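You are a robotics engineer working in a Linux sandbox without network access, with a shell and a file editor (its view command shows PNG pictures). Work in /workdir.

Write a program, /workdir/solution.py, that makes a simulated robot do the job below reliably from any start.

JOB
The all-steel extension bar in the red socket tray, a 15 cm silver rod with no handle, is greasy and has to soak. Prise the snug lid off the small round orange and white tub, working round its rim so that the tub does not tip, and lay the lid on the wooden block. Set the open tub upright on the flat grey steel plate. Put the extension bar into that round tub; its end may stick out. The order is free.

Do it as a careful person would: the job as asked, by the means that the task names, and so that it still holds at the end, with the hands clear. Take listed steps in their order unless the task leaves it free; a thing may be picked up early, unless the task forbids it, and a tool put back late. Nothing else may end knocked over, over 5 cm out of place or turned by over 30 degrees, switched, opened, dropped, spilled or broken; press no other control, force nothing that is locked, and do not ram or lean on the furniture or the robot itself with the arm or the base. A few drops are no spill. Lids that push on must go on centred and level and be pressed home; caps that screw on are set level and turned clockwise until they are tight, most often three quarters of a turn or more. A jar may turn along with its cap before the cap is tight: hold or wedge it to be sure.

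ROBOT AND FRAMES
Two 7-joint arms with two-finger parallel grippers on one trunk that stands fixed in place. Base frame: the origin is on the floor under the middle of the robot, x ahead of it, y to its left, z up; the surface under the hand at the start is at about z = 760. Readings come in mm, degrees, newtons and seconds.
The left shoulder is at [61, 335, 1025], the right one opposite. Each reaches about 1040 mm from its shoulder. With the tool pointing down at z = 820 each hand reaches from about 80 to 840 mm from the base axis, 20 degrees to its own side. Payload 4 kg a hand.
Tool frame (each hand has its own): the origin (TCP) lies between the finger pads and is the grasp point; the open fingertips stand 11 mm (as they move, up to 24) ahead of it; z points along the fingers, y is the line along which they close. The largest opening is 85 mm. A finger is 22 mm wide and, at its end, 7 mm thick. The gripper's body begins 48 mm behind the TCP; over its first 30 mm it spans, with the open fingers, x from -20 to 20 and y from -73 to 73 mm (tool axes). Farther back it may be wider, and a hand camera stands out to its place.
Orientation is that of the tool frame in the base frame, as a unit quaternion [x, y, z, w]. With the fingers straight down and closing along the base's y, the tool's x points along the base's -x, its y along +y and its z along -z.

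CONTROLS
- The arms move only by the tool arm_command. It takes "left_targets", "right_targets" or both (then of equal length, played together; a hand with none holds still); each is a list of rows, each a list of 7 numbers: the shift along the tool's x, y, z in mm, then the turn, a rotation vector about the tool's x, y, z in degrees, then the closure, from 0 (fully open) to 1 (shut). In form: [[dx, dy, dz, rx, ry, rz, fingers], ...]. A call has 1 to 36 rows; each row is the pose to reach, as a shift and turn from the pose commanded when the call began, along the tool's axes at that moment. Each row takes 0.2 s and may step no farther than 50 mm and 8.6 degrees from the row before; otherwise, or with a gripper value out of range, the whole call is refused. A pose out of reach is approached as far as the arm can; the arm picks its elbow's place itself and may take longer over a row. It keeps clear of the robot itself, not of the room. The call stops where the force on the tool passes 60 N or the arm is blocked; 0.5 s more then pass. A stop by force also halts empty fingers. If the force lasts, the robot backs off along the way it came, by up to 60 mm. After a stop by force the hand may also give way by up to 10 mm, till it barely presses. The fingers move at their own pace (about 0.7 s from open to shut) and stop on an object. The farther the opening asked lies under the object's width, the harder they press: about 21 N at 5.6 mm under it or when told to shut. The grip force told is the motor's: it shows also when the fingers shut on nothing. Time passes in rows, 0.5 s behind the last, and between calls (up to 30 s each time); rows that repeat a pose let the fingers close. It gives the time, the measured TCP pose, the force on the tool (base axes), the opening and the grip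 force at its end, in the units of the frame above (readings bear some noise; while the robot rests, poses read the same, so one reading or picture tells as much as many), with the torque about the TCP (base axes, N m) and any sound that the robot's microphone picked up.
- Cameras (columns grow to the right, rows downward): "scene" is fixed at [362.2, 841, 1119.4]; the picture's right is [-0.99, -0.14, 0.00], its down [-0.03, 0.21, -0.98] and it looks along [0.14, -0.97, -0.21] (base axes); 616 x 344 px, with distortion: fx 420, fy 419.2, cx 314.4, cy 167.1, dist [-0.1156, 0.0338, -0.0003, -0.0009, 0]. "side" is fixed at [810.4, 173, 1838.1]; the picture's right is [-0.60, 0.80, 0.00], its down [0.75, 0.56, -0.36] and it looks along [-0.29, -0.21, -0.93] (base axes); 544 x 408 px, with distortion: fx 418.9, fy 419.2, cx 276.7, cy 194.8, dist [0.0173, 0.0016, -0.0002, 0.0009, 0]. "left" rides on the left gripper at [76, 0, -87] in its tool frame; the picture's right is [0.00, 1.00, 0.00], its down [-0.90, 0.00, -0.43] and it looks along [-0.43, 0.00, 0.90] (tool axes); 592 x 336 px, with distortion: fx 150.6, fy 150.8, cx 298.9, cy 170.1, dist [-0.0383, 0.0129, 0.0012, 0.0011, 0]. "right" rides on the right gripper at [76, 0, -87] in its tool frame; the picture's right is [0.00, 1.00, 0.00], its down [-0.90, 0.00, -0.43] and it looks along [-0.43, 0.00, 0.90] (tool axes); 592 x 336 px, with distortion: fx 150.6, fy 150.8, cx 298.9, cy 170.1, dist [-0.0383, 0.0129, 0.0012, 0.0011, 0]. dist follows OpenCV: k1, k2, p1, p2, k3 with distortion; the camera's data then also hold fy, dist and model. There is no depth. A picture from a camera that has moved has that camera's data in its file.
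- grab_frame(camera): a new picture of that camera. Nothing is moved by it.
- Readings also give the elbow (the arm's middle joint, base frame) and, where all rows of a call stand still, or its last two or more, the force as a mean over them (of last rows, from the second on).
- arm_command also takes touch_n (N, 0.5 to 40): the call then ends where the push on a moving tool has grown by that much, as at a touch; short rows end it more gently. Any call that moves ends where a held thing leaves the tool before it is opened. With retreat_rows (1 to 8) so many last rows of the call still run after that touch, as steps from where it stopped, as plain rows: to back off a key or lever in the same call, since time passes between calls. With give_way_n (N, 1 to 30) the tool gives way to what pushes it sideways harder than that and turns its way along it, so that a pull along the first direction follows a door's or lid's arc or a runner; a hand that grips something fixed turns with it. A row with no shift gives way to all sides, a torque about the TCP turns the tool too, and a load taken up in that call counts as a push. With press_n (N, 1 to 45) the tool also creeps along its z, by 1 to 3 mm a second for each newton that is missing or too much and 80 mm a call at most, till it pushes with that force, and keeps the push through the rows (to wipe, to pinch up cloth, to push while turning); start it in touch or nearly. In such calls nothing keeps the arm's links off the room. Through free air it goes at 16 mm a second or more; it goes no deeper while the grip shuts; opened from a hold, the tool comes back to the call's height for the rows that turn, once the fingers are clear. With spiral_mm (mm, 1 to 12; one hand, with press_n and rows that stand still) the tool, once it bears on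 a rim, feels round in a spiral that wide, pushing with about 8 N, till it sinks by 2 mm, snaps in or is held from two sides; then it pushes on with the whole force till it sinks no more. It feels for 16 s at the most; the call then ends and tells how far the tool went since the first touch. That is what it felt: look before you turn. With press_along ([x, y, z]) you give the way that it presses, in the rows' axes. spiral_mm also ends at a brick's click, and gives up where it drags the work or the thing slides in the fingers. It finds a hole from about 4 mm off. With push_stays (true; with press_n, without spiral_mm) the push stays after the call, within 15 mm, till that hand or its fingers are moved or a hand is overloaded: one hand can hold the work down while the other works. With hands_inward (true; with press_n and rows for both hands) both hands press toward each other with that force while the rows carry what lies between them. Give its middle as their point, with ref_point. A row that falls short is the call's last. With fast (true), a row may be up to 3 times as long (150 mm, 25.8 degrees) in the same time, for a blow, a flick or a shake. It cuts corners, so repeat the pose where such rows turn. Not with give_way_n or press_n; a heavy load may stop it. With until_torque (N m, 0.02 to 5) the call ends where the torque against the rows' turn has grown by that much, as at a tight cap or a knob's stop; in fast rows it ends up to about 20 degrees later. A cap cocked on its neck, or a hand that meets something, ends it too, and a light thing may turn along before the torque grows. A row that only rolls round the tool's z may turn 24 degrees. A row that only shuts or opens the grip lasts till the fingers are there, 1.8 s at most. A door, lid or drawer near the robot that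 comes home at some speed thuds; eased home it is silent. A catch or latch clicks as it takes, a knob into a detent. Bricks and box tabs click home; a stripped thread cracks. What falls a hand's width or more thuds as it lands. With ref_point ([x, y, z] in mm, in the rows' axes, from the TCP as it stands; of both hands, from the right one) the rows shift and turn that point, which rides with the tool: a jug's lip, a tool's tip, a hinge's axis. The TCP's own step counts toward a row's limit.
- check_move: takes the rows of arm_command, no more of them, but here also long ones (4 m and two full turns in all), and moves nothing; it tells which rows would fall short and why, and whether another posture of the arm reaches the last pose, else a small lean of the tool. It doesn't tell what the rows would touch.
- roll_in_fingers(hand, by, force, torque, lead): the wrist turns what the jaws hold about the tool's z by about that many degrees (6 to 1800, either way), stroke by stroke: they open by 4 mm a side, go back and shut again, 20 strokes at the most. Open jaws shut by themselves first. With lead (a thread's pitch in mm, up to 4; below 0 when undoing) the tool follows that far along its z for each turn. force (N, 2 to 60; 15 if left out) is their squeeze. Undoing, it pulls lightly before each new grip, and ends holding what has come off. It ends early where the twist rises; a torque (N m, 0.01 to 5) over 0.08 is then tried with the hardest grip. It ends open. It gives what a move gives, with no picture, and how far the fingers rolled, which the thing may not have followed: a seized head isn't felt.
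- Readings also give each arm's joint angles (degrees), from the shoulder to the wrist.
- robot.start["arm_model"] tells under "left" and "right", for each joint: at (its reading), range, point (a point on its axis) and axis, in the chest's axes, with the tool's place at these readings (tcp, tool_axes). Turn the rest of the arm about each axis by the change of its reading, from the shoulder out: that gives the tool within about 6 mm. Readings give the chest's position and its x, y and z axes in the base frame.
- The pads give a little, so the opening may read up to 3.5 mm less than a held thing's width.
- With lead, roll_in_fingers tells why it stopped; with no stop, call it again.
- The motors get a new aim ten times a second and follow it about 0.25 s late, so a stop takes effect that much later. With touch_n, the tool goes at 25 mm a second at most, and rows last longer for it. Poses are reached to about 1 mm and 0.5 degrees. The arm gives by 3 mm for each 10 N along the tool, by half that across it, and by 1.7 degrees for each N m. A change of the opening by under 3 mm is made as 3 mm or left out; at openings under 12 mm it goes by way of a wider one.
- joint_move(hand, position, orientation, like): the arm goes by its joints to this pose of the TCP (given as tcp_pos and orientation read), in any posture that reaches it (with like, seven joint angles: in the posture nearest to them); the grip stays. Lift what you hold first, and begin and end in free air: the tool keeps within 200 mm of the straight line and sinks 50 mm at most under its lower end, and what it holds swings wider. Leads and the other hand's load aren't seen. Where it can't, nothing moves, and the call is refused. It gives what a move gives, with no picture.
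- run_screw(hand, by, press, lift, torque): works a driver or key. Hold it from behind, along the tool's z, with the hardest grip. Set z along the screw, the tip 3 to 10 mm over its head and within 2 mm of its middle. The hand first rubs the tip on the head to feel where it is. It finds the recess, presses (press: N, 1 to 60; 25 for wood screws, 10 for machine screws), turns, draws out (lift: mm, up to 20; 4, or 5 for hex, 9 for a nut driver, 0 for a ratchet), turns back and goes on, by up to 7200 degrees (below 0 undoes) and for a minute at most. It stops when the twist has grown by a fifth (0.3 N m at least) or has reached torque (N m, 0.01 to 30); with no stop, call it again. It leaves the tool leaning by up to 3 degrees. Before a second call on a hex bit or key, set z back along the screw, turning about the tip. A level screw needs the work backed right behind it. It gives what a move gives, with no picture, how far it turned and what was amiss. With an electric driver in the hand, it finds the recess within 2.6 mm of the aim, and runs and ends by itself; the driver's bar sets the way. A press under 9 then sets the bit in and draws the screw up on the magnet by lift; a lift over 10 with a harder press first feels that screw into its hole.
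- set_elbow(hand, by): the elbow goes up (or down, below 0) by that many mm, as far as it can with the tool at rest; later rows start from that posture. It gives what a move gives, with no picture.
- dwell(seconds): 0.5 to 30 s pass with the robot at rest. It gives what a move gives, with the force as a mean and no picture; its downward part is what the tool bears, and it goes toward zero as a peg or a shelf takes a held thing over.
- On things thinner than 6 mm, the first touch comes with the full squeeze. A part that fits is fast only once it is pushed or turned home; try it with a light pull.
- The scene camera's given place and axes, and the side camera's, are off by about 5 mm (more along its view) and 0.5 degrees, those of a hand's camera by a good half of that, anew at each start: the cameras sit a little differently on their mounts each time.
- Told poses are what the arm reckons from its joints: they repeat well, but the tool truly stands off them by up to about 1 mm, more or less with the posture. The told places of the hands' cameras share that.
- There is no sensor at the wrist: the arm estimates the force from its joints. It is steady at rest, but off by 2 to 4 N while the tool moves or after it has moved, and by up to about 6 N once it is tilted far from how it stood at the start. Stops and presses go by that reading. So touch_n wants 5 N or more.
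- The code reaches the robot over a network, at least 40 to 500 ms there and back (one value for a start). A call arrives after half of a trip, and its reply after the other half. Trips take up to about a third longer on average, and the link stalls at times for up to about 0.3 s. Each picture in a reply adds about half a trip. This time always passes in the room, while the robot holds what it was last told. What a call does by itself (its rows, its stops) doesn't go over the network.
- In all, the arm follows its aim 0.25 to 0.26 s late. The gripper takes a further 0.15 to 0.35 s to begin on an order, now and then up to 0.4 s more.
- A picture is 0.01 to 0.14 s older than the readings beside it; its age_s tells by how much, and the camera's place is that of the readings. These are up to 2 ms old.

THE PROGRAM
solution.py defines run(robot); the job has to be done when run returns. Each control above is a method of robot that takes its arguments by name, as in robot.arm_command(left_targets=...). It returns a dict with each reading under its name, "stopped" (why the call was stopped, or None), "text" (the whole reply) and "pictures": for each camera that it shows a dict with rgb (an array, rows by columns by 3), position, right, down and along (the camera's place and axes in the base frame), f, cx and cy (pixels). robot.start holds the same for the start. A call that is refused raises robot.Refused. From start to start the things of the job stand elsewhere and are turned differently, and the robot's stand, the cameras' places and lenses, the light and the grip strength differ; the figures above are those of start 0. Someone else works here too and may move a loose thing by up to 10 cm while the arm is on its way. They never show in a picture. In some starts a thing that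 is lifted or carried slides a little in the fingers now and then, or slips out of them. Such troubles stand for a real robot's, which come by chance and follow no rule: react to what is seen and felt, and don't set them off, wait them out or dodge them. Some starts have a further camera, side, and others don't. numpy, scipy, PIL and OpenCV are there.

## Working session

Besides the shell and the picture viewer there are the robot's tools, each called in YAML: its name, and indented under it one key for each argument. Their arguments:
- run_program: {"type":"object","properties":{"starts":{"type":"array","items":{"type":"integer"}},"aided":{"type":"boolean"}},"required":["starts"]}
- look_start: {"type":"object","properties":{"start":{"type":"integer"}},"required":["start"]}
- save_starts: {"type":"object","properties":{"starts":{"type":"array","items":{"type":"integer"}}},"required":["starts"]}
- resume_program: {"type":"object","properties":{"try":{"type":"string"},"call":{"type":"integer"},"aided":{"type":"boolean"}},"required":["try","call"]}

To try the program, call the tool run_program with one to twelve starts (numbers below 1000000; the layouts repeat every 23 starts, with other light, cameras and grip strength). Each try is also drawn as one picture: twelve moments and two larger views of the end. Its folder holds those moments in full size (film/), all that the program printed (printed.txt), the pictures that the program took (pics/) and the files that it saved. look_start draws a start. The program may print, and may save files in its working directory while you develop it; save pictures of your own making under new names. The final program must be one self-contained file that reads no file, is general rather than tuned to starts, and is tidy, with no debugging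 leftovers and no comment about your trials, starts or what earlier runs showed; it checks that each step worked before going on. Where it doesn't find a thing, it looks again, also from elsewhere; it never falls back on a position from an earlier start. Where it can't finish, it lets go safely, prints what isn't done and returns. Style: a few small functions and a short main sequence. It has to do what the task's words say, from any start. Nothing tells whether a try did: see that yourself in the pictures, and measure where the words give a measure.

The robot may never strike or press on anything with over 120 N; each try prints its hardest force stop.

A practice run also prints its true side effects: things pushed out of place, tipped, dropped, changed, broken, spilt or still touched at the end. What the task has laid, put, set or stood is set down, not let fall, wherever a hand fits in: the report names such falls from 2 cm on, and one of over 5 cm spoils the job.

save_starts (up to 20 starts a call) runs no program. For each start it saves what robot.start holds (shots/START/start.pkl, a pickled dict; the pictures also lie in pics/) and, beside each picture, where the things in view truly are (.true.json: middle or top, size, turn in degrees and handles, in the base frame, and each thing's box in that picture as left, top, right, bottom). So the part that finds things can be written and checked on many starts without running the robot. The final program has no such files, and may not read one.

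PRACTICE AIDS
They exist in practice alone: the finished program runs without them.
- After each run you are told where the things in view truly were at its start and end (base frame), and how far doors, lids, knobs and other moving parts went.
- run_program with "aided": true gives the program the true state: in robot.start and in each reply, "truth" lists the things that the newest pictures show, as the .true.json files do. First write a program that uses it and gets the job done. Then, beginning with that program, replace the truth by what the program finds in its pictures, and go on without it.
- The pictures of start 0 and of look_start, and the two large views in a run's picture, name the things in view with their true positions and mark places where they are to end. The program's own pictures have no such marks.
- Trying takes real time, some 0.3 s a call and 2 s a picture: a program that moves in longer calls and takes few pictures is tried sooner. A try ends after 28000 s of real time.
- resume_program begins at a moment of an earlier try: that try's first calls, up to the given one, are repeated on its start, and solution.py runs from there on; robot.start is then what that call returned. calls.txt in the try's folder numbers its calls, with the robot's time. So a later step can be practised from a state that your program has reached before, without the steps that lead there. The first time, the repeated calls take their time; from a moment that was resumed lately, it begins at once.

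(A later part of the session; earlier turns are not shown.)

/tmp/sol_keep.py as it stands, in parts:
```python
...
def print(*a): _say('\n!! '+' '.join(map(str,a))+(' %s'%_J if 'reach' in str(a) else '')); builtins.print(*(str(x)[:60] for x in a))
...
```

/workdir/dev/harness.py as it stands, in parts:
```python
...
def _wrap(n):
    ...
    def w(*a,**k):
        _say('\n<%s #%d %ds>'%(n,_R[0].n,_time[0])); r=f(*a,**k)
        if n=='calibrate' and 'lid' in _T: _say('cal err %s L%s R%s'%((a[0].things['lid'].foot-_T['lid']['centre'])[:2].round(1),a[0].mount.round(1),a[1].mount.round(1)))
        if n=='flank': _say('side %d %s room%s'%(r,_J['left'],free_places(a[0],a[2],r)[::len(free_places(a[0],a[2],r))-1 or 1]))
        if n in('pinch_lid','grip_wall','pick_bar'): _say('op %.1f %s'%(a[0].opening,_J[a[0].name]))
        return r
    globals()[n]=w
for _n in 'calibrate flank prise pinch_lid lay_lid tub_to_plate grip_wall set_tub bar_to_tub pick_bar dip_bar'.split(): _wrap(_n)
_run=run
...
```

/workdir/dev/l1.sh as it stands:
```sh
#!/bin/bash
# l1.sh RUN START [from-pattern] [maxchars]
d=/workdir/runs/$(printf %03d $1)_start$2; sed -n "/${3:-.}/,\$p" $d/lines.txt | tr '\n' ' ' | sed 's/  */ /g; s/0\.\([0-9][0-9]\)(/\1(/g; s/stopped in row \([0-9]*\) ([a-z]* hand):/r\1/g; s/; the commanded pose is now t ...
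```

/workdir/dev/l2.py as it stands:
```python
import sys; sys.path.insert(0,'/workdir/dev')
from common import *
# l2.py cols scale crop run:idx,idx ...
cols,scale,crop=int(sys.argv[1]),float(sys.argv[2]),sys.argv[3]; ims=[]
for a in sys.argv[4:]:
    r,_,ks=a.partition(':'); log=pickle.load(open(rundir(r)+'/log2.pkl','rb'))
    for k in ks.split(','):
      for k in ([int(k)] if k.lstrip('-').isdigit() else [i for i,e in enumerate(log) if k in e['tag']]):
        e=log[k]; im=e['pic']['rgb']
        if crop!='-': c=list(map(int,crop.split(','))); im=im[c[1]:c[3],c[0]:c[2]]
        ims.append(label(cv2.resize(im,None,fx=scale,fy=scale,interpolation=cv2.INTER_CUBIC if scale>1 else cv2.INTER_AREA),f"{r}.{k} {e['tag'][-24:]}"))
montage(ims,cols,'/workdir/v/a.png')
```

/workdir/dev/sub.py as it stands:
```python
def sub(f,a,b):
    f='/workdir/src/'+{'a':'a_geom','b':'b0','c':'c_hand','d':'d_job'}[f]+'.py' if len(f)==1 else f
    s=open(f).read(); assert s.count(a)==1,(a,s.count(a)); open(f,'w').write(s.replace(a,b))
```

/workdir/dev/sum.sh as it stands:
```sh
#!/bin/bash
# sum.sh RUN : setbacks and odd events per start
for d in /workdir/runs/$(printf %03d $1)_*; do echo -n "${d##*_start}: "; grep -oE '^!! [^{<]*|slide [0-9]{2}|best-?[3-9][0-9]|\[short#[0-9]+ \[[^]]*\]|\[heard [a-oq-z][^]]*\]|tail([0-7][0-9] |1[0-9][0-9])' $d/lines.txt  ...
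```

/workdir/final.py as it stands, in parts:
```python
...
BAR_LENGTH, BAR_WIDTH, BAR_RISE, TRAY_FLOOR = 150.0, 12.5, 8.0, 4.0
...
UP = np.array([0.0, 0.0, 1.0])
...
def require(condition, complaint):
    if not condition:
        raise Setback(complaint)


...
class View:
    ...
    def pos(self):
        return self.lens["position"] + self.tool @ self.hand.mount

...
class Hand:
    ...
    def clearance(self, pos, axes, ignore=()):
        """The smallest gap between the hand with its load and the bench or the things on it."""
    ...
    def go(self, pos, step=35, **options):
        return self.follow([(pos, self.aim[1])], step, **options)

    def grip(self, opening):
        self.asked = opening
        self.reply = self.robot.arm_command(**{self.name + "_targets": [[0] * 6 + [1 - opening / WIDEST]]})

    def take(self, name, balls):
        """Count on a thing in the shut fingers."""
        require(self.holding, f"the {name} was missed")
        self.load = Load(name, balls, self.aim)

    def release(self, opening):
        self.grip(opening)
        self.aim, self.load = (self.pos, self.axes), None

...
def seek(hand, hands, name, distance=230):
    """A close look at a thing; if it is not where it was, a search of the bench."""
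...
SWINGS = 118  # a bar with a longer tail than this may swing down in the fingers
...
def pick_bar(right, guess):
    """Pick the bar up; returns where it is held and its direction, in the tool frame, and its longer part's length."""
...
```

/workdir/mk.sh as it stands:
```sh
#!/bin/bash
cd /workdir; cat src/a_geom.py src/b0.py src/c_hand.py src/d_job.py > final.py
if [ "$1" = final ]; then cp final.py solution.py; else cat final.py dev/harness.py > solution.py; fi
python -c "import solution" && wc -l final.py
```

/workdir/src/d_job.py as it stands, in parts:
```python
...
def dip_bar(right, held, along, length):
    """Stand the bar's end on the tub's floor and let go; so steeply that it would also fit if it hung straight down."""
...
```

View /workdir/v/a.png

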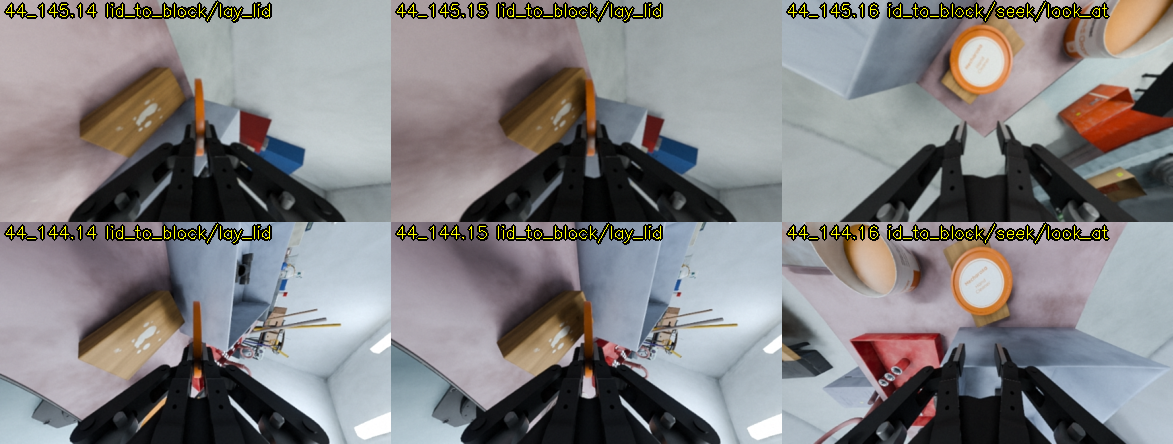

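run_program:
  starts: [151,152,153,154,155,156,157,158,159,160,161,162]

```text
start 151: the program ran to its end; ended at 310 s after 147 calls; force stops 0; side effects: none; picture: runs/045_start151/film.png
truly, at the start (base frame, mm): lid middle [501.0, 117.0, 848.0], turned 166.0 degrees; oak bench block middle [641.0, 249.0, 790.0], turned 8.0 degrees; hand cleaner tub middle [501.0, 117.0, 805.0], turned 166.0 degrees; surface plate middle [419.0, -18.0, 777.0], turned -33.0 degrees; extension bar middle [749.0, -226.0, 773.0], turned 135.0 degrees; drive socket middle [623.0, -183.0, 786.0], turned 45.0 degrees; drive socket middle [627.0, -137.0, 786.0], turned 45.0 degrees; drive socket middle [619.0, -230.0, 786.0], turned 45.0 degrees; drive socket middle [691.0, -200.0, 785.0], turned 45.0 degrees; drive socket middle [687.0, -247.0, 785.0], turned 45.0 degrees; drive socket middle [682.0, -294.0, 784.0], turned 45.0 degrees; socket tray middle [735.0, -212.0, 782.0], turned 45.0 degrees
truly, at the end (base frame, mm): lid middle [642.0, 250.0, 825.0], turned -143.0 degrees; oak bench block middle [641.0, 249.0, 790.0], turned 8.0 degrees; hand cleaner tub middle [420.0, -22.0, 839.0], turned 168.0 degrees; surface plate middle [419.0, -18.0, 777.0], turned -33.0 degrees; extension bar middle [404.0, 2.0, 864.0], turned 119.0 degrees
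Done.

start 152: the program ran to its end; ended at 371 s after 180 calls; force stops 0; side effects: none; picture: runs/045_start152/film.png
truly, at the start (base frame, mm): lid middle [644.0, 213.0, 848.0], turned 92.0 degrees; oak bench block middle [788.0, 324.0, 790.0], turned -177.0 degrees; hand cleaner tub middle [644.0, 213.0, 805.0], turned 92.0 degrees; surface plate middle [435.0, -83.0, 777.0], turned -34.0 degrees; extension bar middle [785.0, -262.0, 773.0], turned 135.0 degrees; drive socket middle [663.0, -172.0, 786.0], turned 45.0 degrees; drive socket middle [658.0, -219.0, 786.0], turned 45.0 degrees; drive socket middle [654.0, -265.0, 786.0], turned 45.0 degrees
truly, at the end (base frame, mm): lid middle [787.0, 323.0, 825.0], turned 133.0 degrees; oak bench block middle [788.0, 324.0, 790.0], turned -177.0 degrees; hand cleaner tub middle [435.0, -86.0, 839.0], turned 93.0 degrees; surface plate middle [435.0, -83.0, 777.0], turned -34.0 degrees; extension bar middle [424.0, -65.0, 861.0], turned 118.0 degrees
Setback: the bar was missed
Done.

start 153: the program ran to its end; ended at 301 s after 147 calls; force stops 0; side effects: none; picture: runs/045_start153/film.png
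truly, at the start (base frame, mm): lid middle [521.0, 98.0, 848.0], turned -124.0 degrees; oak bench block middle [691.0, 392.0, 790.0], turned -36.0 degrees; hand cleaner tub middle [521.0, 98.0, 805.0], turned -124.0 degrees; surface plate middle [385.0, -54.0, 777.0], turned 78.0 degrees; extension bar middle [749.0, -226.0, 773.0], turned 135.0 degrees
truly, at the end (base frame, mm): lid middle [689.0, 395.0, 825.0], turned -74.0 degrees; oak bench block middle [691.0, 392.0, 790.0], turned -36.0 degrees; hand cleaner tub middle [384.0, -55.0, 839.0], turned -125.0 degrees; surface plate middle [385.0, -54.0, 777.0], turned 78.0 degrees; extension bar middle [372.0, -35.0, 862.0], turned 120.0 degrees
Done.

start 154: the program ran to its end; ended at 335 s after 162 calls; force stops 0; side effects: none; picture: runs/045_start154/film.png
truly, at the start (base frame, mm): lid middle [584.0, 202.0, 848.0], turned -164.0 degrees; oak bench block middle [791.0, 453.0, 790.0], turned -34.0 degrees; hand cleaner tub middle [584.0, 202.0, 805.0], turned -164.0 degrees; surface plate middle [409.0, 36.0, 777.0], turned -14.0 degrees; extension bar middle [785.0, -191.0, 773.0], turned 135.0 degrees; drive socket middle [663.0, -101.0, 786.0], turned 45.0 degrees; drive socket middle [658.0, -148.0, 786.0], turned 45.0 degrees; drive socket middle [654.0, -195.0, 786.0], turned 45.0 degrees; drive socket middle [726.0, -165.0, 785.0], turned 45.0 degrees
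truly, at the end (base frame, mm): lid middle [787.0, 456.0, 825.0], turned -109.0 degrees; oak bench block middle [791.0, 453.0, 790.0], turned -34.0 degrees; hand cleaner tub middle [409.0, 35.0, 839.0], turned -163.0 degrees; surface plate middle [409.0, 36.0, 777.0], turned -14.0 degrees; extension bar middle [395.0, 57.0, 863.0], turned 120.0 degrees
Done.

start 155: the program ran to its end; ended at 300 s after 196 calls; force stops 0; side effects: none; picture: runs/045_start155/film.png
truly, at the start (base frame, mm): lid middle [537.0, 151.0, 848.0], turned -40.0 degrees; oak bench block middle [757.0, 407.0, 790.0], turned -90.0 degrees; hand cleaner tub middle [537.0, 151.0, 805.0], turned -40.0 degrees; surface plate middle [358.0, -18.0, 777.0], turned 123.0 degrees; extension bar middle [749.0, -226.0, 773.0], turned 135.0 degrees; drive socket middle [627.0, -137.0, 786.0], turned 45.0 degrees; drive socket middle [623.0, -183.0, 786.0], turned 45.0 degrees; drive socket middle [619.0, -230.0, 786.0], turned 45.0 degrees; drive socket middle [691.0, -200.0, 785.0], turned 45.0 degrees; drive socket middle [687.0, -247.0, 785.0], turned 45.0 degrees; drive socket middle [682.0, -294.0, 784.0], turned 45.0 degrees
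truly, at the end (base frame, mm): lid middle [761.0, 407.0, 825.0], turned -3.0 degrees; oak bench block middle [757.0, 407.0, 790.0], turned -90.0 degrees; hand cleaner tub middle [358.0, -19.0, 839.0], turned -19.0 degrees; surface plate middle [359.0, -18.0, 777.0], turned 123.0 degrees; extension bar middle [346.0, 4.0, 863.0], turned 118.0 degrees
Setback: the left hand was stopped (stopped in row 6 (left hand): the
Setback: the tub has slid in the fingers
Done.

start 156: the program ran to its end; ended at 288 s after 145 calls; force stops 0; side effects: none; picture: runs/045_start156/film.png
truly, at the start (base frame, mm): lid middle [316.0, -9.0, 848.0], turned 147.0 degrees; oak bench block middle [406.0, 289.0, 790.0], turned -25.0 degrees; hand cleaner tub middle [316.0, -9.0, 805.0], turned 147.0 degrees; surface plate middle [404.0, -296.0, 777.0], turned 88.0 degrees; extension bar middle [790.0, -130.0, 773.0], turned -180.0 degrees; castor wheel middle [610.0, 220.0, 816.0], turned 89.0 degrees; drive socket middle [640.0, -153.0, 786.0], turned 90.0 degrees; drive socket middle [670.0, -189.0, 786.0], turned 90.0 degrees; grey tub middle [760.0, 220.0, 840.0], turned 90.0 degrees; pipe elbow middle [760.0, 220.0, 789.0], turned 91.0 degrees; drive socket middle [700.0, -225.0, 786.0], turned 90.0 degrees
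truly, at the end (base frame, mm): lid middle [405.0, 294.0, 825.0], turned -173.0 degrees; oak bench block middle [406.0, 289.0, 790.0], turned -25.0 degrees; hand cleaner tub middle [404.0, -297.0, 839.0], turned 145.0 degrees; surface plate middle [404.0, -296.0, 777.0], turned 88.0 degrees; extension bar middle [392.0, -275.0, 862.0], turned 120.0 degrees
Done.

start 157: the program ran to its end; ended at 1473 s after 812 calls; force stops 0; side effects: lot extension bar on the floor; lot extension bar was dropped, not set down; picture: runs/045_start157/film.png
truly, at the start (base frame, mm): lid middle [436.0, 140.0, 848.0], turned -56.0 degrees; oak bench block middle [672.0, 365.0, 790.0], turned -29.0 degrees; hand cleaner tub middle [436.0, 140.0, 805.0], turned -56.0 degrees; surface plate middle [289.0, -23.0, 777.0], turned -3.0 degrees; extension bar middle [714.0, -262.0, 773.0], turned 135.0 degrees
truly, at the end (base frame, mm): lid middle [670.0, 366.0, 825.0], turned -6.0 degrees; oak bench block middle [672.0, 365.0, 790.0], turned -29.0 degrees; hand cleaner tub middle [289.0, -24.0, 839.0], turned -57.0 degrees; surface plate middle [289.0, -23.0, 777.0], turned -3.0 degrees; extension bar middle [237.0, 103.0, 6.0], turned 87.0 degrees
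Setback: the bar is not to be found
Setback: the bar is not to be found
Setback: the bar is not to be found
Setback: the bar is not to be found
Setback: the bar is not to be found
Setback: the bar is not to be found
Setback: the bar is not to be found
Setback: the bar is not to be found
Setback: the bar is not to be found
Setback: the bar is not to be found
Setback: the bar is not to be found
Not done: put the bar into the tub

start 158: the program ran to its end; ended at 288 s after 163 calls; force stops 0; side effects: none; picture: runs/045_start158/film.png
truly, at the start (base frame, mm): lid middle [513.0, 77.0, 848.0], turned 166.0 degrees; oak bench block middle [763.0, 375.0, 790.0], turned -48.0 degrees; hand cleaner tub middle [513.0, 77.0, 805.0], turned 166.0 degrees; surface plate middle [321.0, -48.0, 777.0], turned -47.0 degrees; extension bar middle [749.0, -297.0, 773.0], turned 135.0 degrees
truly, at the end (base frame, mm): lid middle [760.0, 383.0, 825.0], turned -145.0 degrees; oak bench block middle [763.0, 375.0, 790.0], turned -48.0 degrees; hand cleaner tub middle [319.0, -48.0, 839.0], turned 165.0 degrees; surface plate middle [321.0, -48.0, 777.0], turned -47.0 degrees; extension bar middle [304.0, -28.0, 862.0], turned 120.0 degrees
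Done.

start 159: the program ran to its end; ended at 264 s after 150 calls; force stops 0; side effects: none; picture: runs/045_start159/film.png
truly, at the start (base frame, mm): lid middle [523.0, 179.0, 848.0], turned -113.0 degrees; oak bench block middle [663.0, 319.0, 790.0], turned -39.0 degrees; hand cleaner tub middle [523.0, 179.0, 805.0], turned -113.0 degrees; surface plate middle [451.0, -14.0, 777.0], turned 90.0 degrees; extension bar middle [785.0, -191.0, 773.0], turned 135.0 degrees; drive socket middle [658.0, -148.0, 786.0], turned 45.0 degrees; drive socket middle [654.0, -195.0, 786.0], turned 45.0 degrees; drive socket middle [663.0, -101.0, 786.0], turned 45.0 degrees; drive socket middle [726.0, -165.0, 785.0], turned 45.0 degrees; drive socket middle [722.0, -212.0, 785.0], turned 45.0 degrees; drive socket middle [718.0, -258.0, 784.0], turned 45.0 degrees
truly, at the end (base frame, mm): lid middle [661.0, 321.0, 825.0], turned -93.0 degrees; oak bench block middle [663.0, 319.0, 790.0], turned -39.0 degrees; hand cleaner tub middle [455.0, -16.0, 839.0], turned -112.0 degrees; surface plate middle [451.0, -14.0, 777.0], turned 90.0 degrees; extension bar middle [443.0, 6.0, 862.0], turned 120.0 degrees
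Done.

start 160: the program ran to its end; ended at 293 s after 149 calls; force stops 0; side effects: none; picture: runs/045_start160/film.png
truly, at the start (base frame, mm): lid middle [546.0, 202.0, 848.0], turned -46.0 degrees; oak bench block middle [817.0, 313.0, 790.0], turned 149.0 degrees; hand cleaner tub middle [546.0, 202.0, 805.0], turned -46.0 degrees; surface plate middle [352.0, -78.0, 777.0], turned -14.0 degrees; extension bar middle [750.0, -297.0, 773.0], turned 135.0 degrees
truly, at the end (base frame, mm): lid middle [814.0, 314.0, 825.0], turned 6.0 degrees; oak bench block middle [817.0, 313.0, 790.0], turned 149.0 degrees; hand cleaner tub middle [353.0, -81.0, 839.0], turned -45.0 degrees; surface plate middle [352.0, -78.0, 777.0], turned -14.0 degrees; extension bar middle [339.0, -60.0, 863.0], turned 120.0 degrees
Done.

start 161: the program ran to its end; ended at 284 s after 170 calls; force stops 0; side effects: none; picture: runs/045_start161/film.png
truly, at the start (base frame, mm): lid middle [497.0, 119.0, 848.0], turned -132.0 degrees; oak bench block middle [675.0, 235.0, 790.0], turned 32.0 degrees; hand cleaner tub middle [497.0, 119.0, 805.0], turned -132.0 degrees; surface plate middle [360.0, -59.0, 777.0], turned -104.0 degrees; extension bar middle [749.0, -226.0, 773.0], turned 135.0 degrees; drive socket middle [623.0, -183.0, 786.0], turned 45.0 degrees; drive socket middle [627.0, -137.0, 786.0], turned 45.0 degrees; drive socket middle [619.0, -230.0, 786.0], turned 45.0 degrees; drive socket middle [691.0, -200.0, 785.0], turned 45.0 degrees; drive socket middle [687.0, -247.0, 785.0], turned 45.0 degrees; drive socket middle [682.0, -294.0, 784.0], turned 45.0 degrees
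truly, at the end (base frame, mm): lid middle [674.0, 237.0, 825.0], turned -56.0 degrees; oak bench block middle [675.0, 235.0, 790.0], turned 32.0 degrees; hand cleaner tub middle [358.0, -58.0, 839.0], turned -136.0 degrees; surface plate middle [360.0, -59.0, 777.0], turned -104.0 degrees; extension bar middle [348.0, -37.0, 862.0], turned 119.0 degrees
Setback: the left hand was stopped (stopped in row 4 (left hand): the
Done.

start 162: the program ran to its end; ended at 467 s after 289 calls; force stops 0; side effects: none; picture: runs/045_start162/film.png
truly, at the start (base frame, mm): lid middle [507.0, 167.0, 848.0], turned 62.0 degrees; oak bench block middle [706.0, 387.0, 790.0], turned 53.0 degrees; hand cleaner tub middle [507.0, 167.0, 805.0], turned 62.0 degrees; surface plate middle [329.0, -12.0, 777.0], turned -117.0 degrees; extension bar middle [749.0, -226.0, 773.0], turned 135.0 degrees; drive socket middle [627.0, -137.0, 786.0], turned 45.0 degrees; drive socket middle [623.0, -183.0, 786.0], turned 45.0 degrees; drive socket middle [619.0, -230.0, 786.0], turned 45.0 degrees; drive socket middle [691.0, -200.0, 785.0], turned 45.0 degrees; drive socket middle [687.0, -247.0, 785.0], turned 45.0 degrees; drive socket middle [682.0, -294.0, 784.0], turned 45.0 degrees; socket tray middle [735.0, -212.0, 782.0], turned 45.0 degrees
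truly, at the end (base frame, mm): lid middle [704.0, 385.0, 825.0], turned -176.0 degrees; oak bench block middle [706.0, 387.0, 790.0], turned 53.0 degrees; hand cleaner tub middle [325.0, -12.0, 839.0], turned 60.0 degrees; surface plate middle [329.0, -12.0, 777.0], turned -117.0 degrees; extension bar middle [320.0, -2.0, 856.0], turned -56.0 degrees
Setback: the bar was missed
Setback: the fingers met something
Setback: the fingers met something
Setback: the fingers met something
Setback: the right hand was stopped (stopped in row 6 (right hand): t
Setback: the right hand was stopped (stopped in row 7 (right hand): t
Done.
```

```bash
cd /workdir && dev/sum.sh 45
```

```text
151: Done. calls 147 checks 30|
152: tail132|the bar was missed |best-61|tail118|Done. calls 180 checks 41|
153: Done. calls 147 checks 31|
154: Done. calls 162 checks 35|
155: left r6 slip|the tub has slid in the fingers [stop#128 stopped in row 5 (left hand)|Done. calls 196 checks 42|
156: Done. calls 145 checks 31|
157: tail138|[heard thud]|the bar is not to be found |the bar is not to be found |the bar is not to be found |the bar is not to be found |the bar is not to be found |the bar is not to be found |the bar is not to be found |the bar is not to be found |the bar is not to be found |the bar is not to be found |the bar is not to be found |Not done: put the bar into the tub calls 812 checks 244|
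158: Done. calls 163 checks 31|
159: Done. calls 150 checks 31|
160: Done. calls 149 checks 31|
161: [short#86 [-1.  0. -8.]|left r4 slip|Done. calls 170 checks 35|
162: tail132|the bar was missed |best-62|the fingers met something |best-61|the fingers met something |best-62|the fingers met something |best-62|tail110|right r6 slip|best-62|right r7 slip|best-61|tail106|Done. calls 289 checks 61|
```

```bash
cd /workdir && dev/l1.sh 45 157 '<pick_bar' 520;  dev/l1.sh 45 162 '<pick_bar' 1700; python dev/l2.py 3 1 100,0,500,300 45_157:28,29,30 45_162:34,39,52
```

```text
<pick_bar #123 245s> bar27:67(@698,-264) bar28:86(@715,-263) fix z772 s0 opts96 best18 tail138 op 9.5 [1, 56, -16, 51, 14, 73, 121] <dip_bar #136 269s> tub30:92(@287,-24^34) [heard thud] <bar_to_tub #145 291s> tub31:94(@288,-24^34) bar33:50(@792,-245) bar34:50(@790,-247) bar35:51(@768,-245) bar37:50(@794,-259) bar37:30(@520,-76) bar38:52(@775,-241) bar39:51(@789,-247) bar40:51(@790,-247) bar42:59(@795,-259) bar42:39(@296,87) bar43:50(@789,-245) bar44:50(@790,-246) bar45:50(@790,-246) bar47:48(@791,-258) bar47:27(@4
<pick_bar #121 207s> bar27:67(@751,-226) bar28:76(@751,-227) fix z772 s0 opts96 best17 tail132 !! Setback: the bar was missed <bar_to_tub #134 224s> tub30:91(@323,-12^34) bar32:87(@821,-268) bar33:84(@819,-265) <pick_bar #144 234s> bar34:85(@821,-266) bar35:86(@822,-269) fix z772 s0 opts96 best-62 [stop#156 r9 the force on the tool changed] !! Setback: the fingers met something <bar_to_tub #157 258s> tub36:95(@324,-12^34) bar38:82(@817,-267) <pick_bar #167 275s> bar39:85(@819,-267) bar40:86(@819,-270) fix z772 s0 opts96 best-61 [stop#177 r9 the force on the tool changed] !! Setback: the fingers met something <bar_to_tub #178 290s> tub41:90(@323,-12^34) bar43:84(@817,-267) <pick_bar #185 298s> bar44:86(@820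,-268) bar45:84(@820,-269) fix z772 s0 opts96 best-62 [stop#197 r9 the force on the tool changed] !! Setback: the fingers met something <bar_to_tub #198 320s> tub46:91(@323,-13^34) bar48:83(@817,-267) <pick_bar #205 328s> bar49:85(@818,-267) bar50:85(@819,-270) fix z772 s0 opts96 best-62 tail110 [stop#220 r6 the held thing left the tool;] !! Setback: the right hand was stopped (r6 the held thing left the tool) <bar_to_tub #222 354s> tub52:94(@324,-12^34) bar54:85(@821,-269) <pick_bar #232 371s> bar55:85(@822,-269) bar56:86(@823,-270) fix z772 s0 opts96 best-62 tail98 [stop#246 r7 the held thing left the tool;] !! Setback: the right hand was stopped (r7 the held thing left the tool) <bar_to_tub #248 396s> tub58:95(@324,-12^34) bar60:86(@823,-266) <pick_bar #258 413s> bar61:86(@823,-266) bar62:86(@824,-267) fix z772 s0 opts96 best-61 tail106 op 11.2 [14, 69, 25, 25, -8, 73, -46] <dip_bar #273 438s> tub64:89(@322,-12^34) [stop#280 r24 the force on the tool change] <bar_to_t
```

View /workdir/v/a.png

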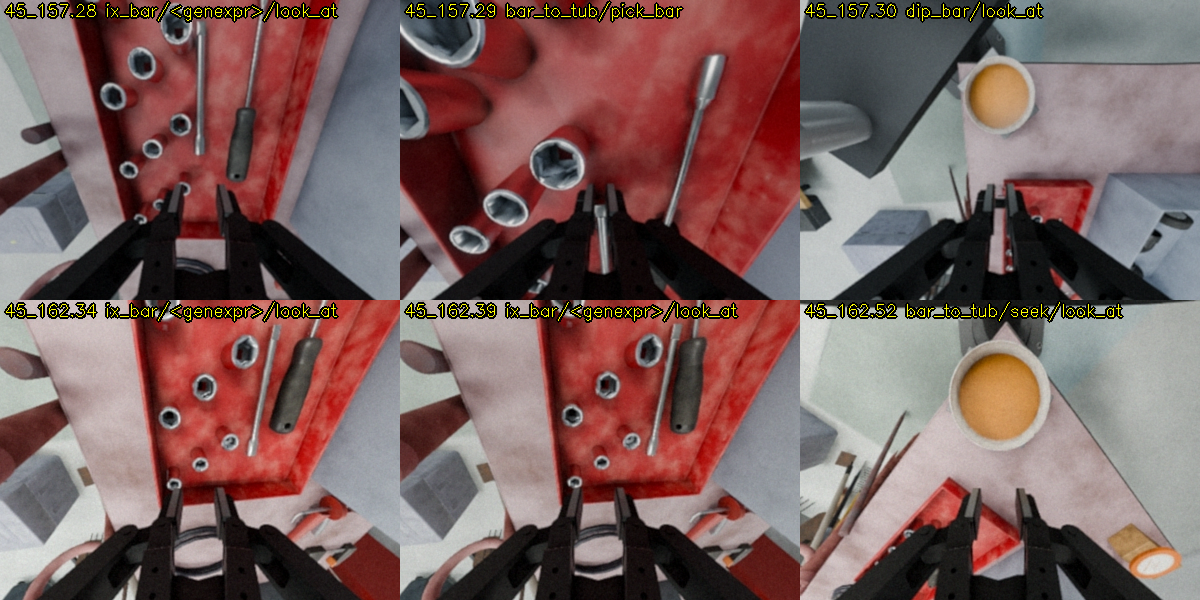

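```bash
cd /workdir && cp solution.py /tmp/sol_keep.py && sed -n '138,146p' runs/045_start157/calls.txt | tr '\n' '|'; cat > solution.py <<'EOF'
import numpy as np
from scipy.spatial.transform import Rotation as R
def run(robot):
    rep=robot.start
    def show(rep):
        b=[t for t in rep.get('truth',[]) if t['name']=='extension bar']
        print(rep['right_tcp_pos'],rep['right_contact_force'],rep['right_opening'],b and (b[0]['centre'],b[0]['tilt'],b[0]['yaw']))
    show(rep)
    print(R.from_quat(rep['right_orientation']).as_matrix().round(2).T.tolist())
    if rep['right_opening']>20:
        for d in (45,7,7,7):
            rep=robot.arm_command(right_targets=[[0,0,d*s,0,0,0,1-28/85.3] for s in(.5,1)]); show(rep)
    robot.grab_frame(camera='right'); robot.grab_frame(camera='scene')
EOF
```

```text
138 273.8 s arm_command|139 277.1 s arm_command|140 277.4 s grab_frame|141 277.9 s check_move|142 281.3 s arm_command|143 287.3 s arm_command|144 289.0 s arm_command|145 291.3 s arm_command|146 291.7 s check_move|
```

resume_program:
  try: "045_start157"
  call: 142
  aided: true

```text
start 157: the program ran to its end; ended at 282 s after 2 calls; force stops 0; side effects: lot extension bar is still touched; picture: runs/046_start157/film.png
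truly, at the start (base frame, mm): lid middle [436.0, 140.0, 848.0], turned -56.0 degrees; oak bench block middle [672.0, 365.0, 790.0], turned -29.0 degrees; hand cleaner tub middle [436.0, 140.0, 805.0], turned -56.0 degrees; surface plate middle [289.0, -23.0, 777.0], turned -3.0 degrees; extension bar middle [714.0, -262.0, 773.0], turned 135.0 degrees
truly, at the end (base frame, mm): lid middle [670.0, 366.0, 825.0], turned -6.0 degrees; oak bench block middle [672.0, 365.0, 790.0], turned -29.0 degrees; hand cleaner tub middle [289.0, -24.0, 839.0], turned -57.0 degrees; surface plate middle [289.0, -23.0, 777.0], turned -3.0 degrees; extension bar middle [263.0, 26.0, 965.0], turned -56.0 degrees; drive socket middle [592.0, -172.0, 786.0], turned 45.0 degrees; drive socket middle [588.0, -219.0, 786.0], turned 45.0 degrees
[287.5, -21.2, 1043.8] [-0.1, 3.8, -1.4] 9.5 ([262.0, 26.0, 965.0], 94, -56.0)
[[-0.15, 0.27, 0.95], [0.87, 0.5, -0.0], [-0.47, 0.82, -0.31]]
```

resume_program:
  try: "045_start162"
  call: 155
  aided: true

```text
start 162: the program ran to its end; ended at 257 s after 6 calls; force stops 0; side effects: none; picture: runs/047_start162/film.png
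truly, at the start (base frame, mm): lid middle [507.0, 167.0, 848.0], turned 62.0 degrees; oak bench block middle [706.0, 387.0, 790.0], turned 53.0 degrees; hand cleaner tub middle [507.0, 167.0, 805.0], turned 62.0 degrees; surface plate middle [329.0, -12.0, 777.0], turned -117.0 degrees; extension bar middle [749.0, -226.0, 773.0], turned 135.0 degrees; drive socket middle [627.0, -137.0, 786.0], turned 45.0 degrees; drive socket middle [623.0, -183.0, 786.0], turned 45.0 degrees; drive socket middle [619.0, -230.0, 786.0], turned 45.0 degrees; drive socket middle [691.0, -200.0, 785.0], turned 45.0 degrees; drive socket middle [687.0, -247.0, 785.0], turned 45.0 degrees; drive socket middle [682.0, -294.0, 784.0], turned 45.0 degrees; socket tray middle [735.0, -212.0, 782.0], turned 45.0 degrees
truly, at the end (base frame, mm): lid middle [704.0, 385.0, 825.0], turned -176.0 degrees; oak bench block middle [706.0, 387.0, 790.0], turned 53.0 degrees; hand cleaner tub middle [325.0, -12.0, 839.0], turned 60.0 degrees; surface plate middle [329.0, -12.0, 777.0], turned -117.0 degrees; extension bar middle [818.0, -266.0, 773.0], turned 137.0 degrees; drive socket middle [818.0, -328.0, 783.0], turned 45.0 degrees; drive socket middle [814.0, -374.0, 782.0], turned 45.0 degrees; drive socket middle [754.0, -264.0, 784.0], turned 45.0 degrees; drive socket middle [750.0, -311.0, 784.0], turned 45.0 degrees; nut driver middle [772.0, -208.0, 779.0], turned 152.0 degrees; drive socket middle [746.0, -357.0, 783.0], turned 45.0 degrees; drive socket middle [810.0, -421.0, 782.0], turned 45.0 degrees; socket tray middle [735.0, -212.0, 782.0], turned 45.0 degrees; drive socket middle [682.0, -294.0, 784.0], turned 45.0 degrees; drive socket middle [687.0, -247.0, 785.0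], turned 45.0 degrees; drive socket middle [691.0, -200.0, 785.0], turned 45.0 degrees
[831.2, -276.1, 857.8] [-1.2, -1.1, -0.4] 28.1 ([819.0, -266.0, 773.0], 0, 136.0)
[[0.69, -0.65, 0.34], [-0.68, -0.73, -0.0], [0.25, -0.23, -0.94]]
[842.0, -286.3, 816.0] [-0.5, 0.6, 1.9] 28.1 ([819.0, -266.0, 773.0], 0, 136.0)
[844.6, -287.6, 811.7] [-3.2, 1.1, 5.9] 28.1 ([819.0, -266.0, 773.0], 0, 136.0)
[847.1, -290.0, 808.3] [-1.5, -0.7, 7.3] 28.1 ([819.0, -266.0, 773.0], 0, 136.0)
[848.0, -291.6, 800.3] [-1.6, 0.9, 2.3] 28.8 ([819.0, -266.0, 773.0], 0, 136.0)
```

```bash
cd /workdir && cp /tmp/sol_keep.py solution.py && python - <<'EOF'
import cv2,glob
r=lambda p:cv2.imread(sorted(glob.glob('/workdir/runs/'+p))[-1])
a=[r('046_*/pics/*right.png'),r('046_*/pics/*scene.png'),r('047_*/pics/*right.png')[120:300,150:450]]
cv2.imwrite('v/b.png',cv2.hconcat([cv2.resize(i,(w,280)) for i,w in zip(a,(490,490,466))]))
EOF
```

```text
(no output)
```

View /workdir/v/b.png

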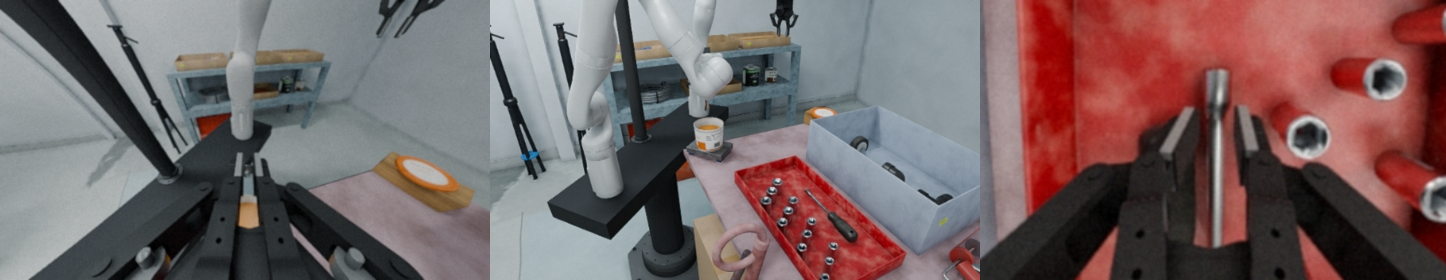

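```bash
cd /workdir && python - <<'EOF'
import glob,re,collections
c=collections.Counter(); no=[]
for f in sorted(glob.glob('/workdir/runs/0[34]*/lines.txt')):
    s=open(f).read().replace('\n',' ')
    for m in re.finditer(r'<dip_bar[^<]*<',s):
        r=re.findall(r'stopped in row (\d+) \(right hand\): the force',m[0])
        if 'Setback' in m[0]: continue
        c[r[-1] if r else 'none']+=1
        if not r: no.append(f.split('/')[3])
print(sorted(c.items()),no)
EOF
sed -n '/^SWINGS/,/^def bar_shows/p' src/d_job.py | sed -n '18,200p'
```

```text
[('18', 2), ('19', 2), ('22', 2), ('23', 10), ('24', 38), ('25', 27), ('26', 2), ('none', 3)] ['031_start21', '032_start2', '045_start157']


def clutter(view, tray, place, yaw):
    """How much of the tray's rim, and of what stands in the tray, is where the fingers would come down."""
    patch = np.array([[(x, side * y, 0) for x in range(-16, 17, 2)] for side in (-1, 1) for y in range(11, 29, 2)])
    points = at(place, BENCH + TRAY[2] - 2) + patch @ turn(UP * yaw).T
    outside = from_box((points - tray.foot) @ turn(UP * tray.yaw), TRAY)
    not_red = np.nan_to_num(ramp(view.sample(points)[1], 0.3, 0.15), nan=0.03)
    return np.mean(np.where(outside < -8, not_red, outside < 8))


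def grip_options(right, view, middle, inward):
    """Ways to grip the bar near its middle where nothing stands beside it, the best first."""
    options = []
    for sense, offset, lean in product((1, -1), range(2, 63, 4), (0, 10, 20)):
        along = sense * inward
        axes, held = upright(bearing(along), -sense * lean), middle + along * offset
        floor = BENCH + TRAY_FLOOR * over(held, right.things, "tray")
        tip = at(held, max(held[2] - 22, floor + 1.5 + HALF_FINGER * np.sin(np.radians(lean))))
        pos = tip - axes[:, 2] * fingertip(BAR_WIDTH)
        crowd = sum(clutter(view, right.things["tray"], held + inward * by, bearing(along)) for by in (0, lean * 0.6))
        cost = (200 * crowd + 60 * sum(apart(held, place) < 10 for place in right.balked)
                + abs(offset - 18) / 2 + lean / 2 + 8 * (sense < 0) - 60 * along[2])
        if right.clearance(pos + UP * 20, axes, ignore=["tray"]) > 8:
            lift = UP * (220 if BAR_LENGTH / 2 + offset > SWINGS else 90)
            options.append((cost, (pos - axes[:, 2] * 68, axes, [(pos, axes), (pos + lift, axes)], (pos, held, along))))
    return cheapest_first(options)


def tail_length(view, held, along):
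    """How far the gripped bar reaches away from the camera, by what shows of it before and behind the fingers."""
    reach, band = np.arange(12, BAR_LENGTH, 2), held + np.outer((-3, 0, 3), np.cross(UP, along))[:, None]
    (*_, steel), (_, red, *_) = (view.sample(band + np.outer(reach * sense, along)) for sense in (1, -1))
    head, tail = (reach[np.argmax(np.cumsum(np.nan_to_num(np.fmax.reduce(sign), nan=0.01)))]
                  for sign in (steel - 0.4, 0.3 - red))
    return min(BAR_LENGTH - head, tail + 5)


def pick_bar(right, guess):
    """Pick the bar up; returns where it is held and its direction, in the tool frame, and its longer part's length."""
    right.grip(28)
    pos, held, along = right.travel(grip_options(right, *fix_bar(right, guess)), "the bar")
    if not right.go(pos, 8, strict=False, touch_n=10) and right.pos[2] > pos[2] + 4:
        right.balked.append(held)
        raise Setback("the fingers met something")
    right.grip(0)
    length = tail_length(right.look(), held, along)
    held, along = right.axes.T @ (held - pos) * [1, 0, 1], right.axes.T @ along
    balls = [(*held - along * (length - reach), 10) for reach in range(5, int(BAR_LENGTH), 20)]
    swung_down = [(*held + UP * reach, 10) for reach in range(20, int(length) + 5, 20) if length > SWINGS]
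    right.take("bar", balls + swung_down)
    require(8 < right.opening < 20 and length > 62, "the bar is not well in the fingers")
    right.go(pos + UP * 70, 10)
    return held, along, length


def dip_bar(right, held, along, length):
    """Stand the bar's end on the tub's floor and let go; so steeply that it would also fit if it hung straight down."""
    for _ in range(3):
        tub = right.things["tub"].foot
        view = right.look_at(tub + UP * TUB_HEIGHT, max(170, 2 * length - 20), (135, 120, 150, 180, 90))
        if stayed(view, "tub", right.things, 5):
            break
    else:
        raise Setback("the tub is not where it was")
    across = 42 if length > SWINGS else 57
    options, pitch = [], np.degrees(np.arccos(across / max(length, 93)) + np.arcsin(along[2]))
    for side in (120, 135, 105, 150, 90, 165, 180, 75, 60):
        axes = upright(side, pitch)
        pos = tub - heading(side) * 22 + UP * 9 - axes @ (held - along * length)
        if right.clearance(pos + UP * 20, axes, ignore=["tub"]) > 10:
            options.append((pos + UP * 105, axes, [(pos, axes), (pos - axes[:, 2] * 70, axes)], pos))
    pos = right.travel(options, "into the tub")
    for force in (6, 8):
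        if right.holding and right.pos[2] > pos[2] + 45:
            right.go(pos - UP * 20, 5, strict=False, touch_n=force)
    require(right.holding and right.pos[2] < pos[2] + 45, "the bar did not go down into the tub")
    right.release(26)
    right.go(right.pos - right.axes[:, 2] * 70, 10)


def bar_shows(view, tub):
```

```bash
cd /workdir && python - <<'EOF'
import sys; sys.path.insert(0,'dev')
from sub import sub
sub('d','''SWINGS = 118  # a bar with a longer tail than this may swing down in the fingers
''','''BAR_OPENING = 24.0
TAIL, LONGEST_TAIL = 93, 116  # the bar's length behind the fingers: as wanted, and beyond which it may swing down
''')
sub('d','for y in range(11, 29, 2)])','for y in range(10, 27, 2)])')
sub('d','''        if right.clearance(pos + UP * 20, axes, ignore=["tray"]) > 8:
            lift = UP * (220 if BAR_LENGTH / 2 + offset > SWINGS else 90)
            options.append((cost, (pos - axes[:, 2] * 68, axes, [(pos, axes), (pos + lift, axes)], (pos, held, along))))
''','''        if right.clearance(pos + UP * 20, axes, ignore=["tray"]) > 8:
            then = [(pos, axes), (pos + UP * 90, axes)]
            options.append((cost, (pos - axes[:, 2] * 68, axes, then, (pos, held, along))))
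''')
sub('d','''+ abs(offset - 18) / 2 +''','''+ abs(BAR_LENGTH / 2 + offset - TAIL) / 2 +''')
sub('d','''def pick_bar(right, guess):
    """Pick the bar up; returns where it is held and its direction, in the tool frame, and its longer part's length."""
    right.grip(28)
''','''def grip_bar(right, guess):
    """Grip the bar; returns where it is held and its direction, in the tool frame, and its tail's length."""
    right.grip(BAR_OPENING)
''')
sub('d','''    balls = [(*held - along * (length - reach), 10) for reach in range(5, int(BAR_LENGTH), 20)]
    swung_down = [(*held + UP * reach, 10) for reach in range(20, int(length) + 5, 20) if length > SWINGS]
    right.take("bar", balls + swung_down)
''','''    right.take("bar", [(*held - along * (length - reach), 10) for reach in range(5, int(BAR_LENGTH), 20)])
''')
sub('d','''    right.go(pos + UP * 70, 10)
    return held, along, length


def dip_bar(right, held, along, length):
    """Stand the bar's end on the tub's floor and let go; so steeply that it would also fit if it hung straight down."""
    for _ in range(3):
''','''    return held, along, length


def draw_bar(right, along, length):
    """Slide a bar that is held by an end along its length, till its middle lies where the fingers have room."""
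    right.go(right.pos + right.axes @ along * (length - TAIL) + UP * 2, 5, strict=False, touch_n=10)
    right.release(BAR_OPENING)


def dip_bar(right, held, along, length):
    """Carry the bar to the tub, lower it aslant till its end touches the floor, and let go."""
    right.go(right.pos + UP * 70, 10)
    for _ in range(3):
''')
sub('d','max(170, 2 * length - 20)','190')
sub('d','''    across = 42 if length > SWINGS else 57
    options, pitch = [], np.degrees(np.arccos(across / max(length, 93)) + np.arcsin(along[2]))
''','''    options, pitch = [], np.degrees(np.arccos(55 / max(length, TAIL)) + np.arcsin(along[2]))
''')
sub('d','''        if right.holding and right.pos[2] > pos[2] + 45:
            right.go(pos - UP * 20, 5, strict=False, touch_n=force)
    require(right.holding and right.pos[2] < pos[2] + 45, "the bar did not go down into the tub")
    right.release(26)
''','''        if right.holding and right.pos[2] > pos[2] + 45:
            require(not right.go(pos - UP * 30, 5, strict=False, touch_n=force), "the bar touched nothing")
    require(right.holding and right.pos[2] < pos[2] + 45, "the bar did not go down into the tub")
    right.release(BAR_OPENING)
''')
sub('d','''    dip_bar(right, *pick_bar(right, seek(right, hands, "bar")))
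''','''    held, along, length = grip_bar(right, seek(right, hands, "bar"))
    if length > LONGEST_TAIL:
        draw_bar(right, along, length)
    else:
        dip_bar(right, held, along, length)
''')
EOF
sed -i "s/pick_bar dip_bar'/grip_bar draw_bar dip_bar'/; s/'grip_wall','pick_bar'/'grip_wall','grip_bar'/" dev/harness.py
sed -i 's/tail(\[0-7\]\[0-9\] |1\[0-9\]\[0-9\])/&|<draw_bar/' dev/sum.sh
awk 'length>120' src/*.py; ./mk.sh;  python dev/mkres.py 45_162 bar && python -c "import solution"
```

```text
942 final.py
```

resume_program:
  try: "045_start162"
  call: 134
  aided: true

```text
start 162: the program ran to its end; ended at 415 s after 122 calls; force stops 0; side effects: none; picture: runs/048_start162/film.png
truly, at the start (base frame, mm): lid middle [507.0, 167.0, 848.0], turned 62.0 degrees; oak bench block middle [706.0, 387.0, 790.0], turned 53.0 degrees; hand cleaner tub middle [507.0, 167.0, 805.0], turned 62.0 degrees; surface plate middle [329.0, -12.0, 777.0], turned -117.0 degrees; extension bar middle [749.0, -226.0, 773.0], turned 135.0 degrees; drive socket middle [627.0, -137.0, 786.0], turned 45.0 degrees; drive socket middle [623.0, -183.0, 786.0], turned 45.0 degrees; drive socket middle [619.0, -230.0, 786.0], turned 45.0 degrees; drive socket middle [691.0, -200.0, 785.0], turned 45.0 degrees; drive socket middle [687.0, -247.0, 785.0], turned 45.0 degrees; drive socket middle [682.0, -294.0, 784.0], turned 45.0 degrees; socket tray middle [735.0, -212.0, 782.0], turned 45.0 degrees
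truly, at the end (base frame, mm): lid middle [704.0, 385.0, 825.0], turned -176.0 degrees; oak bench block middle [706.0, 387.0, 790.0], turned 53.0 degrees; hand cleaner tub middle [325.0, -12.0, 839.0], turned 60.0 degrees; surface plate middle [329.0, -12.0, 777.0], turned -117.0 degrees; extension bar middle [318.0, 0.0, 853.0], turned -59.0 degrees
Setback: the right hand was stopped (stopped in row 8 (right hand): t
[True, True]
```

```bash
cd /workdir && dev/l1.sh 48 162; python dev/mkres.py 36_133 bar
```

```text
<bar_to_tub #3 228s> tub0:90(-2,-1^34) bar2:85(3,-2) bar3:85(0,0) <grip_bar #13 238s> bar4:85(2,0) bar5:86(3,-2) fix z772 s0 err[-4 0 -1] opts96 best-62 tail132 op 18.0 [12, 77, 29, 21, -13, 70, -48] <draw_bar #26 256s> {bar 835,-282,775 t1} [short#27 [-13. 10. 0.] time_s: 259.1 left_tcp_pos: [429.9, 500.1, 1139.4] left_orientation: [-0.707, 0.707, -0.001, 0.001] ] <bar_to_tub #29 262s> tub7:95(-1,-1^34) bar9:86(3,-2) <grip_bar #39 279s> bar10:86(1,-1) bar11:86(3,-2) fix z772 s0 err[-4 0 -1] opts96 best-61 tail110 op 11.2 [11, 76, 24, 21, -9, 69, -48] <dip_bar #53 301s> {bar 830,-293,770 t177} [stop#54 r8 the held thing left the tool;] !! Setback: the right hand was stopped (r8 the held thing left the tool) <bar_to_tub #56 306s> tub13:95(-1,-1^34) bar15:83(3,-1) <grip_bar #66 323s> bar16:78(-24,-5) bar17:77(3,-2) fix z772 s0 err[-4 0 2] opts96 best-62 tail132 op 18.0 [12, 79, 49, 19, -37, 71, -35] <draw_bar #79 342s> {bar 841,-301,770 t176} [short#80 [-21. 14. -2.] time_s: 343.7 left_tcp_pos: [429.9, 499.9, 1139.6] left_orientation: [-0.707, 0.707, -0.001, 0.001] ] <bar_to_tub #82 346s> tub19:94(0,0^34) bar21:85(4,-2) <grip_bar #92 364s> bar22:86(3,-1) bar23:85(5,-4) fix z772 s0 err[-6 0 2] opts96 best-62 tail100 op 11.2 [15, 76, 48, 28, -36, 67, -32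] <dip_bar #105 383s> {bar 841,-302,839 t177} {bar 604,-206,908 t162} {bar 393,-81,970 t164} tub25:88(-3,0^34) {bar 313,7,971 t119} {bar 312,7,864 t122} [stop#113 r25 the force on the tool change] {bar 318,0,853 t133} <bar_to_tub #116 405s> tub26:87(-3,-1^34) !! [True, True] calls 122 checks 24 
```

resume_program:
  try: "036_start133"
  call: 131
  aided: true

```text
start 133: the program ran to its end; ended at 309 s after 66 calls; force stops 0; side effects: none; picture: runs/049_start133/film.png
truly, at the start (base frame, mm): lid middle [316.0, -9.0, 848.0], turned 147.0 degrees; oak bench block middle [406.0, 289.0, 790.0], turned -25.0 degrees; hand cleaner tub middle [316.0, -9.0, 805.0], turned 147.0 degrees; surface plate middle [404.0, -296.0, 777.0], turned 88.0 degrees; extension bar middle [790.0, -130.0, 773.0], turned 180.0 degrees; castor wheel middle [610.0, 220.0, 816.0], turned 89.0 degrees; drive socket middle [640.0, -153.0, 786.0], turned 90.0 degrees; grey tub middle [760.0, 220.0, 840.0], turned 90.0 degrees; drive socket middle [670.0, -189.0, 786.0], turned 90.0 degrees; pipe elbow middle [760.0, 220.0, 789.0], turned 91.0 degrees
truly, at the end (base frame, mm): lid middle [406.0, 292.0, 825.0], turned -174.0 degrees; oak bench block middle [406.0, 289.0, 790.0], turned -25.0 degrees; hand cleaner tub middle [407.0, -296.0, 839.0], turned 145.0 degrees; surface plate middle [404.0, -296.0, 777.0], turned 88.0 degrees; extension bar middle [399.0, -286.0, 857.0], turned 121.0 degrees
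[True, True]
```

```bash
cd /workdir && dev/l1.sh 49 133; python dev/mkres.py 36_129 bar
```

```text
<bar_to_tub #3 218s> tub0:95(-1,-2^34) bar2:87(4,0) bar3:88(2,0) <grip_bar #13 229s> bar4:80(7,2) bar5:88(3,0) fix z772 s0 err[-3 0 -1] opts96 best-53 tail134 op 11.1 [5, 80, -65, 27, 67, 78, 161] <draw_bar #26 247s> {bar 817,-120,776 t11} {bar 816,-119,773 t11} <bar_to_tub #29 252s> tub7:95(-1,-2^34) bar9:87(5,0) bar10:80(5,0) <grip_bar #39 264s> bar11:80(-21,-21) bar12:84(4,0) fix z772 s0 err[-3 1 -1] opts96 best33 tail104 op 11.1 [2, 81, -76, 35, 78, 80, 155] <dip_bar #51 280s> {bar 816,-119,844 t11} {bar 482,-375,963 t15} tub14:95(-1,-2^34) {bar 399,-285,972 t59} {bar 399,-286,866 t56} [stop#58 r24 the force on the tool change] {bar 399,-286,857 t47} <bar_to_tub #60 298s> tub15:90(-1,-2^34) !! [True, True] calls 66 checks 16 
```

resume_program:
  try: "036_start129"
  call: 136
  aided: true

```text
start 129: the program ran to its end; ended at 317 s after 65 calls; force stops 0; side effects: none; picture: runs/050_start129/film.png
truly, at the start (base frame, mm): lid middle [643.0, 214.0, 848.0], turned 92.0 degrees; oak bench block middle [788.0, 325.0, 790.0], turned -177.0 degrees; hand cleaner tub middle [643.0, 214.0, 805.0], turned 92.0 degrees; surface plate middle [435.0, -83.0, 777.0], turned -34.0 degrees; extension bar middle [785.0, -262.0, 773.0], turned 135.0 degrees; drive socket middle [663.0, -172.0, 786.0], turned 45.0 degrees; drive socket middle [658.0, -218.0, 786.0], turned 45.0 degrees; drive socket middle [654.0, -265.0, 786.0], turned 45.0 degrees; drive socket middle [726.0, -235.0, 785.0], turned 45.0 degrees; drive socket middle [722.0, -282.0, 785.0], turned 45.0 degrees; drive socket middle [718.0, -329.0, 784.0], turned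 45.0 degrees
truly, at the end (base frame, mm): lid middle [788.0, 323.0, 825.0], turned 134.0 degrees; oak bench block middle [788.0, 325.0, 790.0], turned -177.0 degrees; hand cleaner tub middle [435.0, -87.0, 839.0], turned 91.0 degrees; surface plate middle [435.0, -83.0, 777.0], turned -34.0 degrees; extension bar middle [432.0, -73.0, 857.0], turned 115.0 degrees
[True, True]
```

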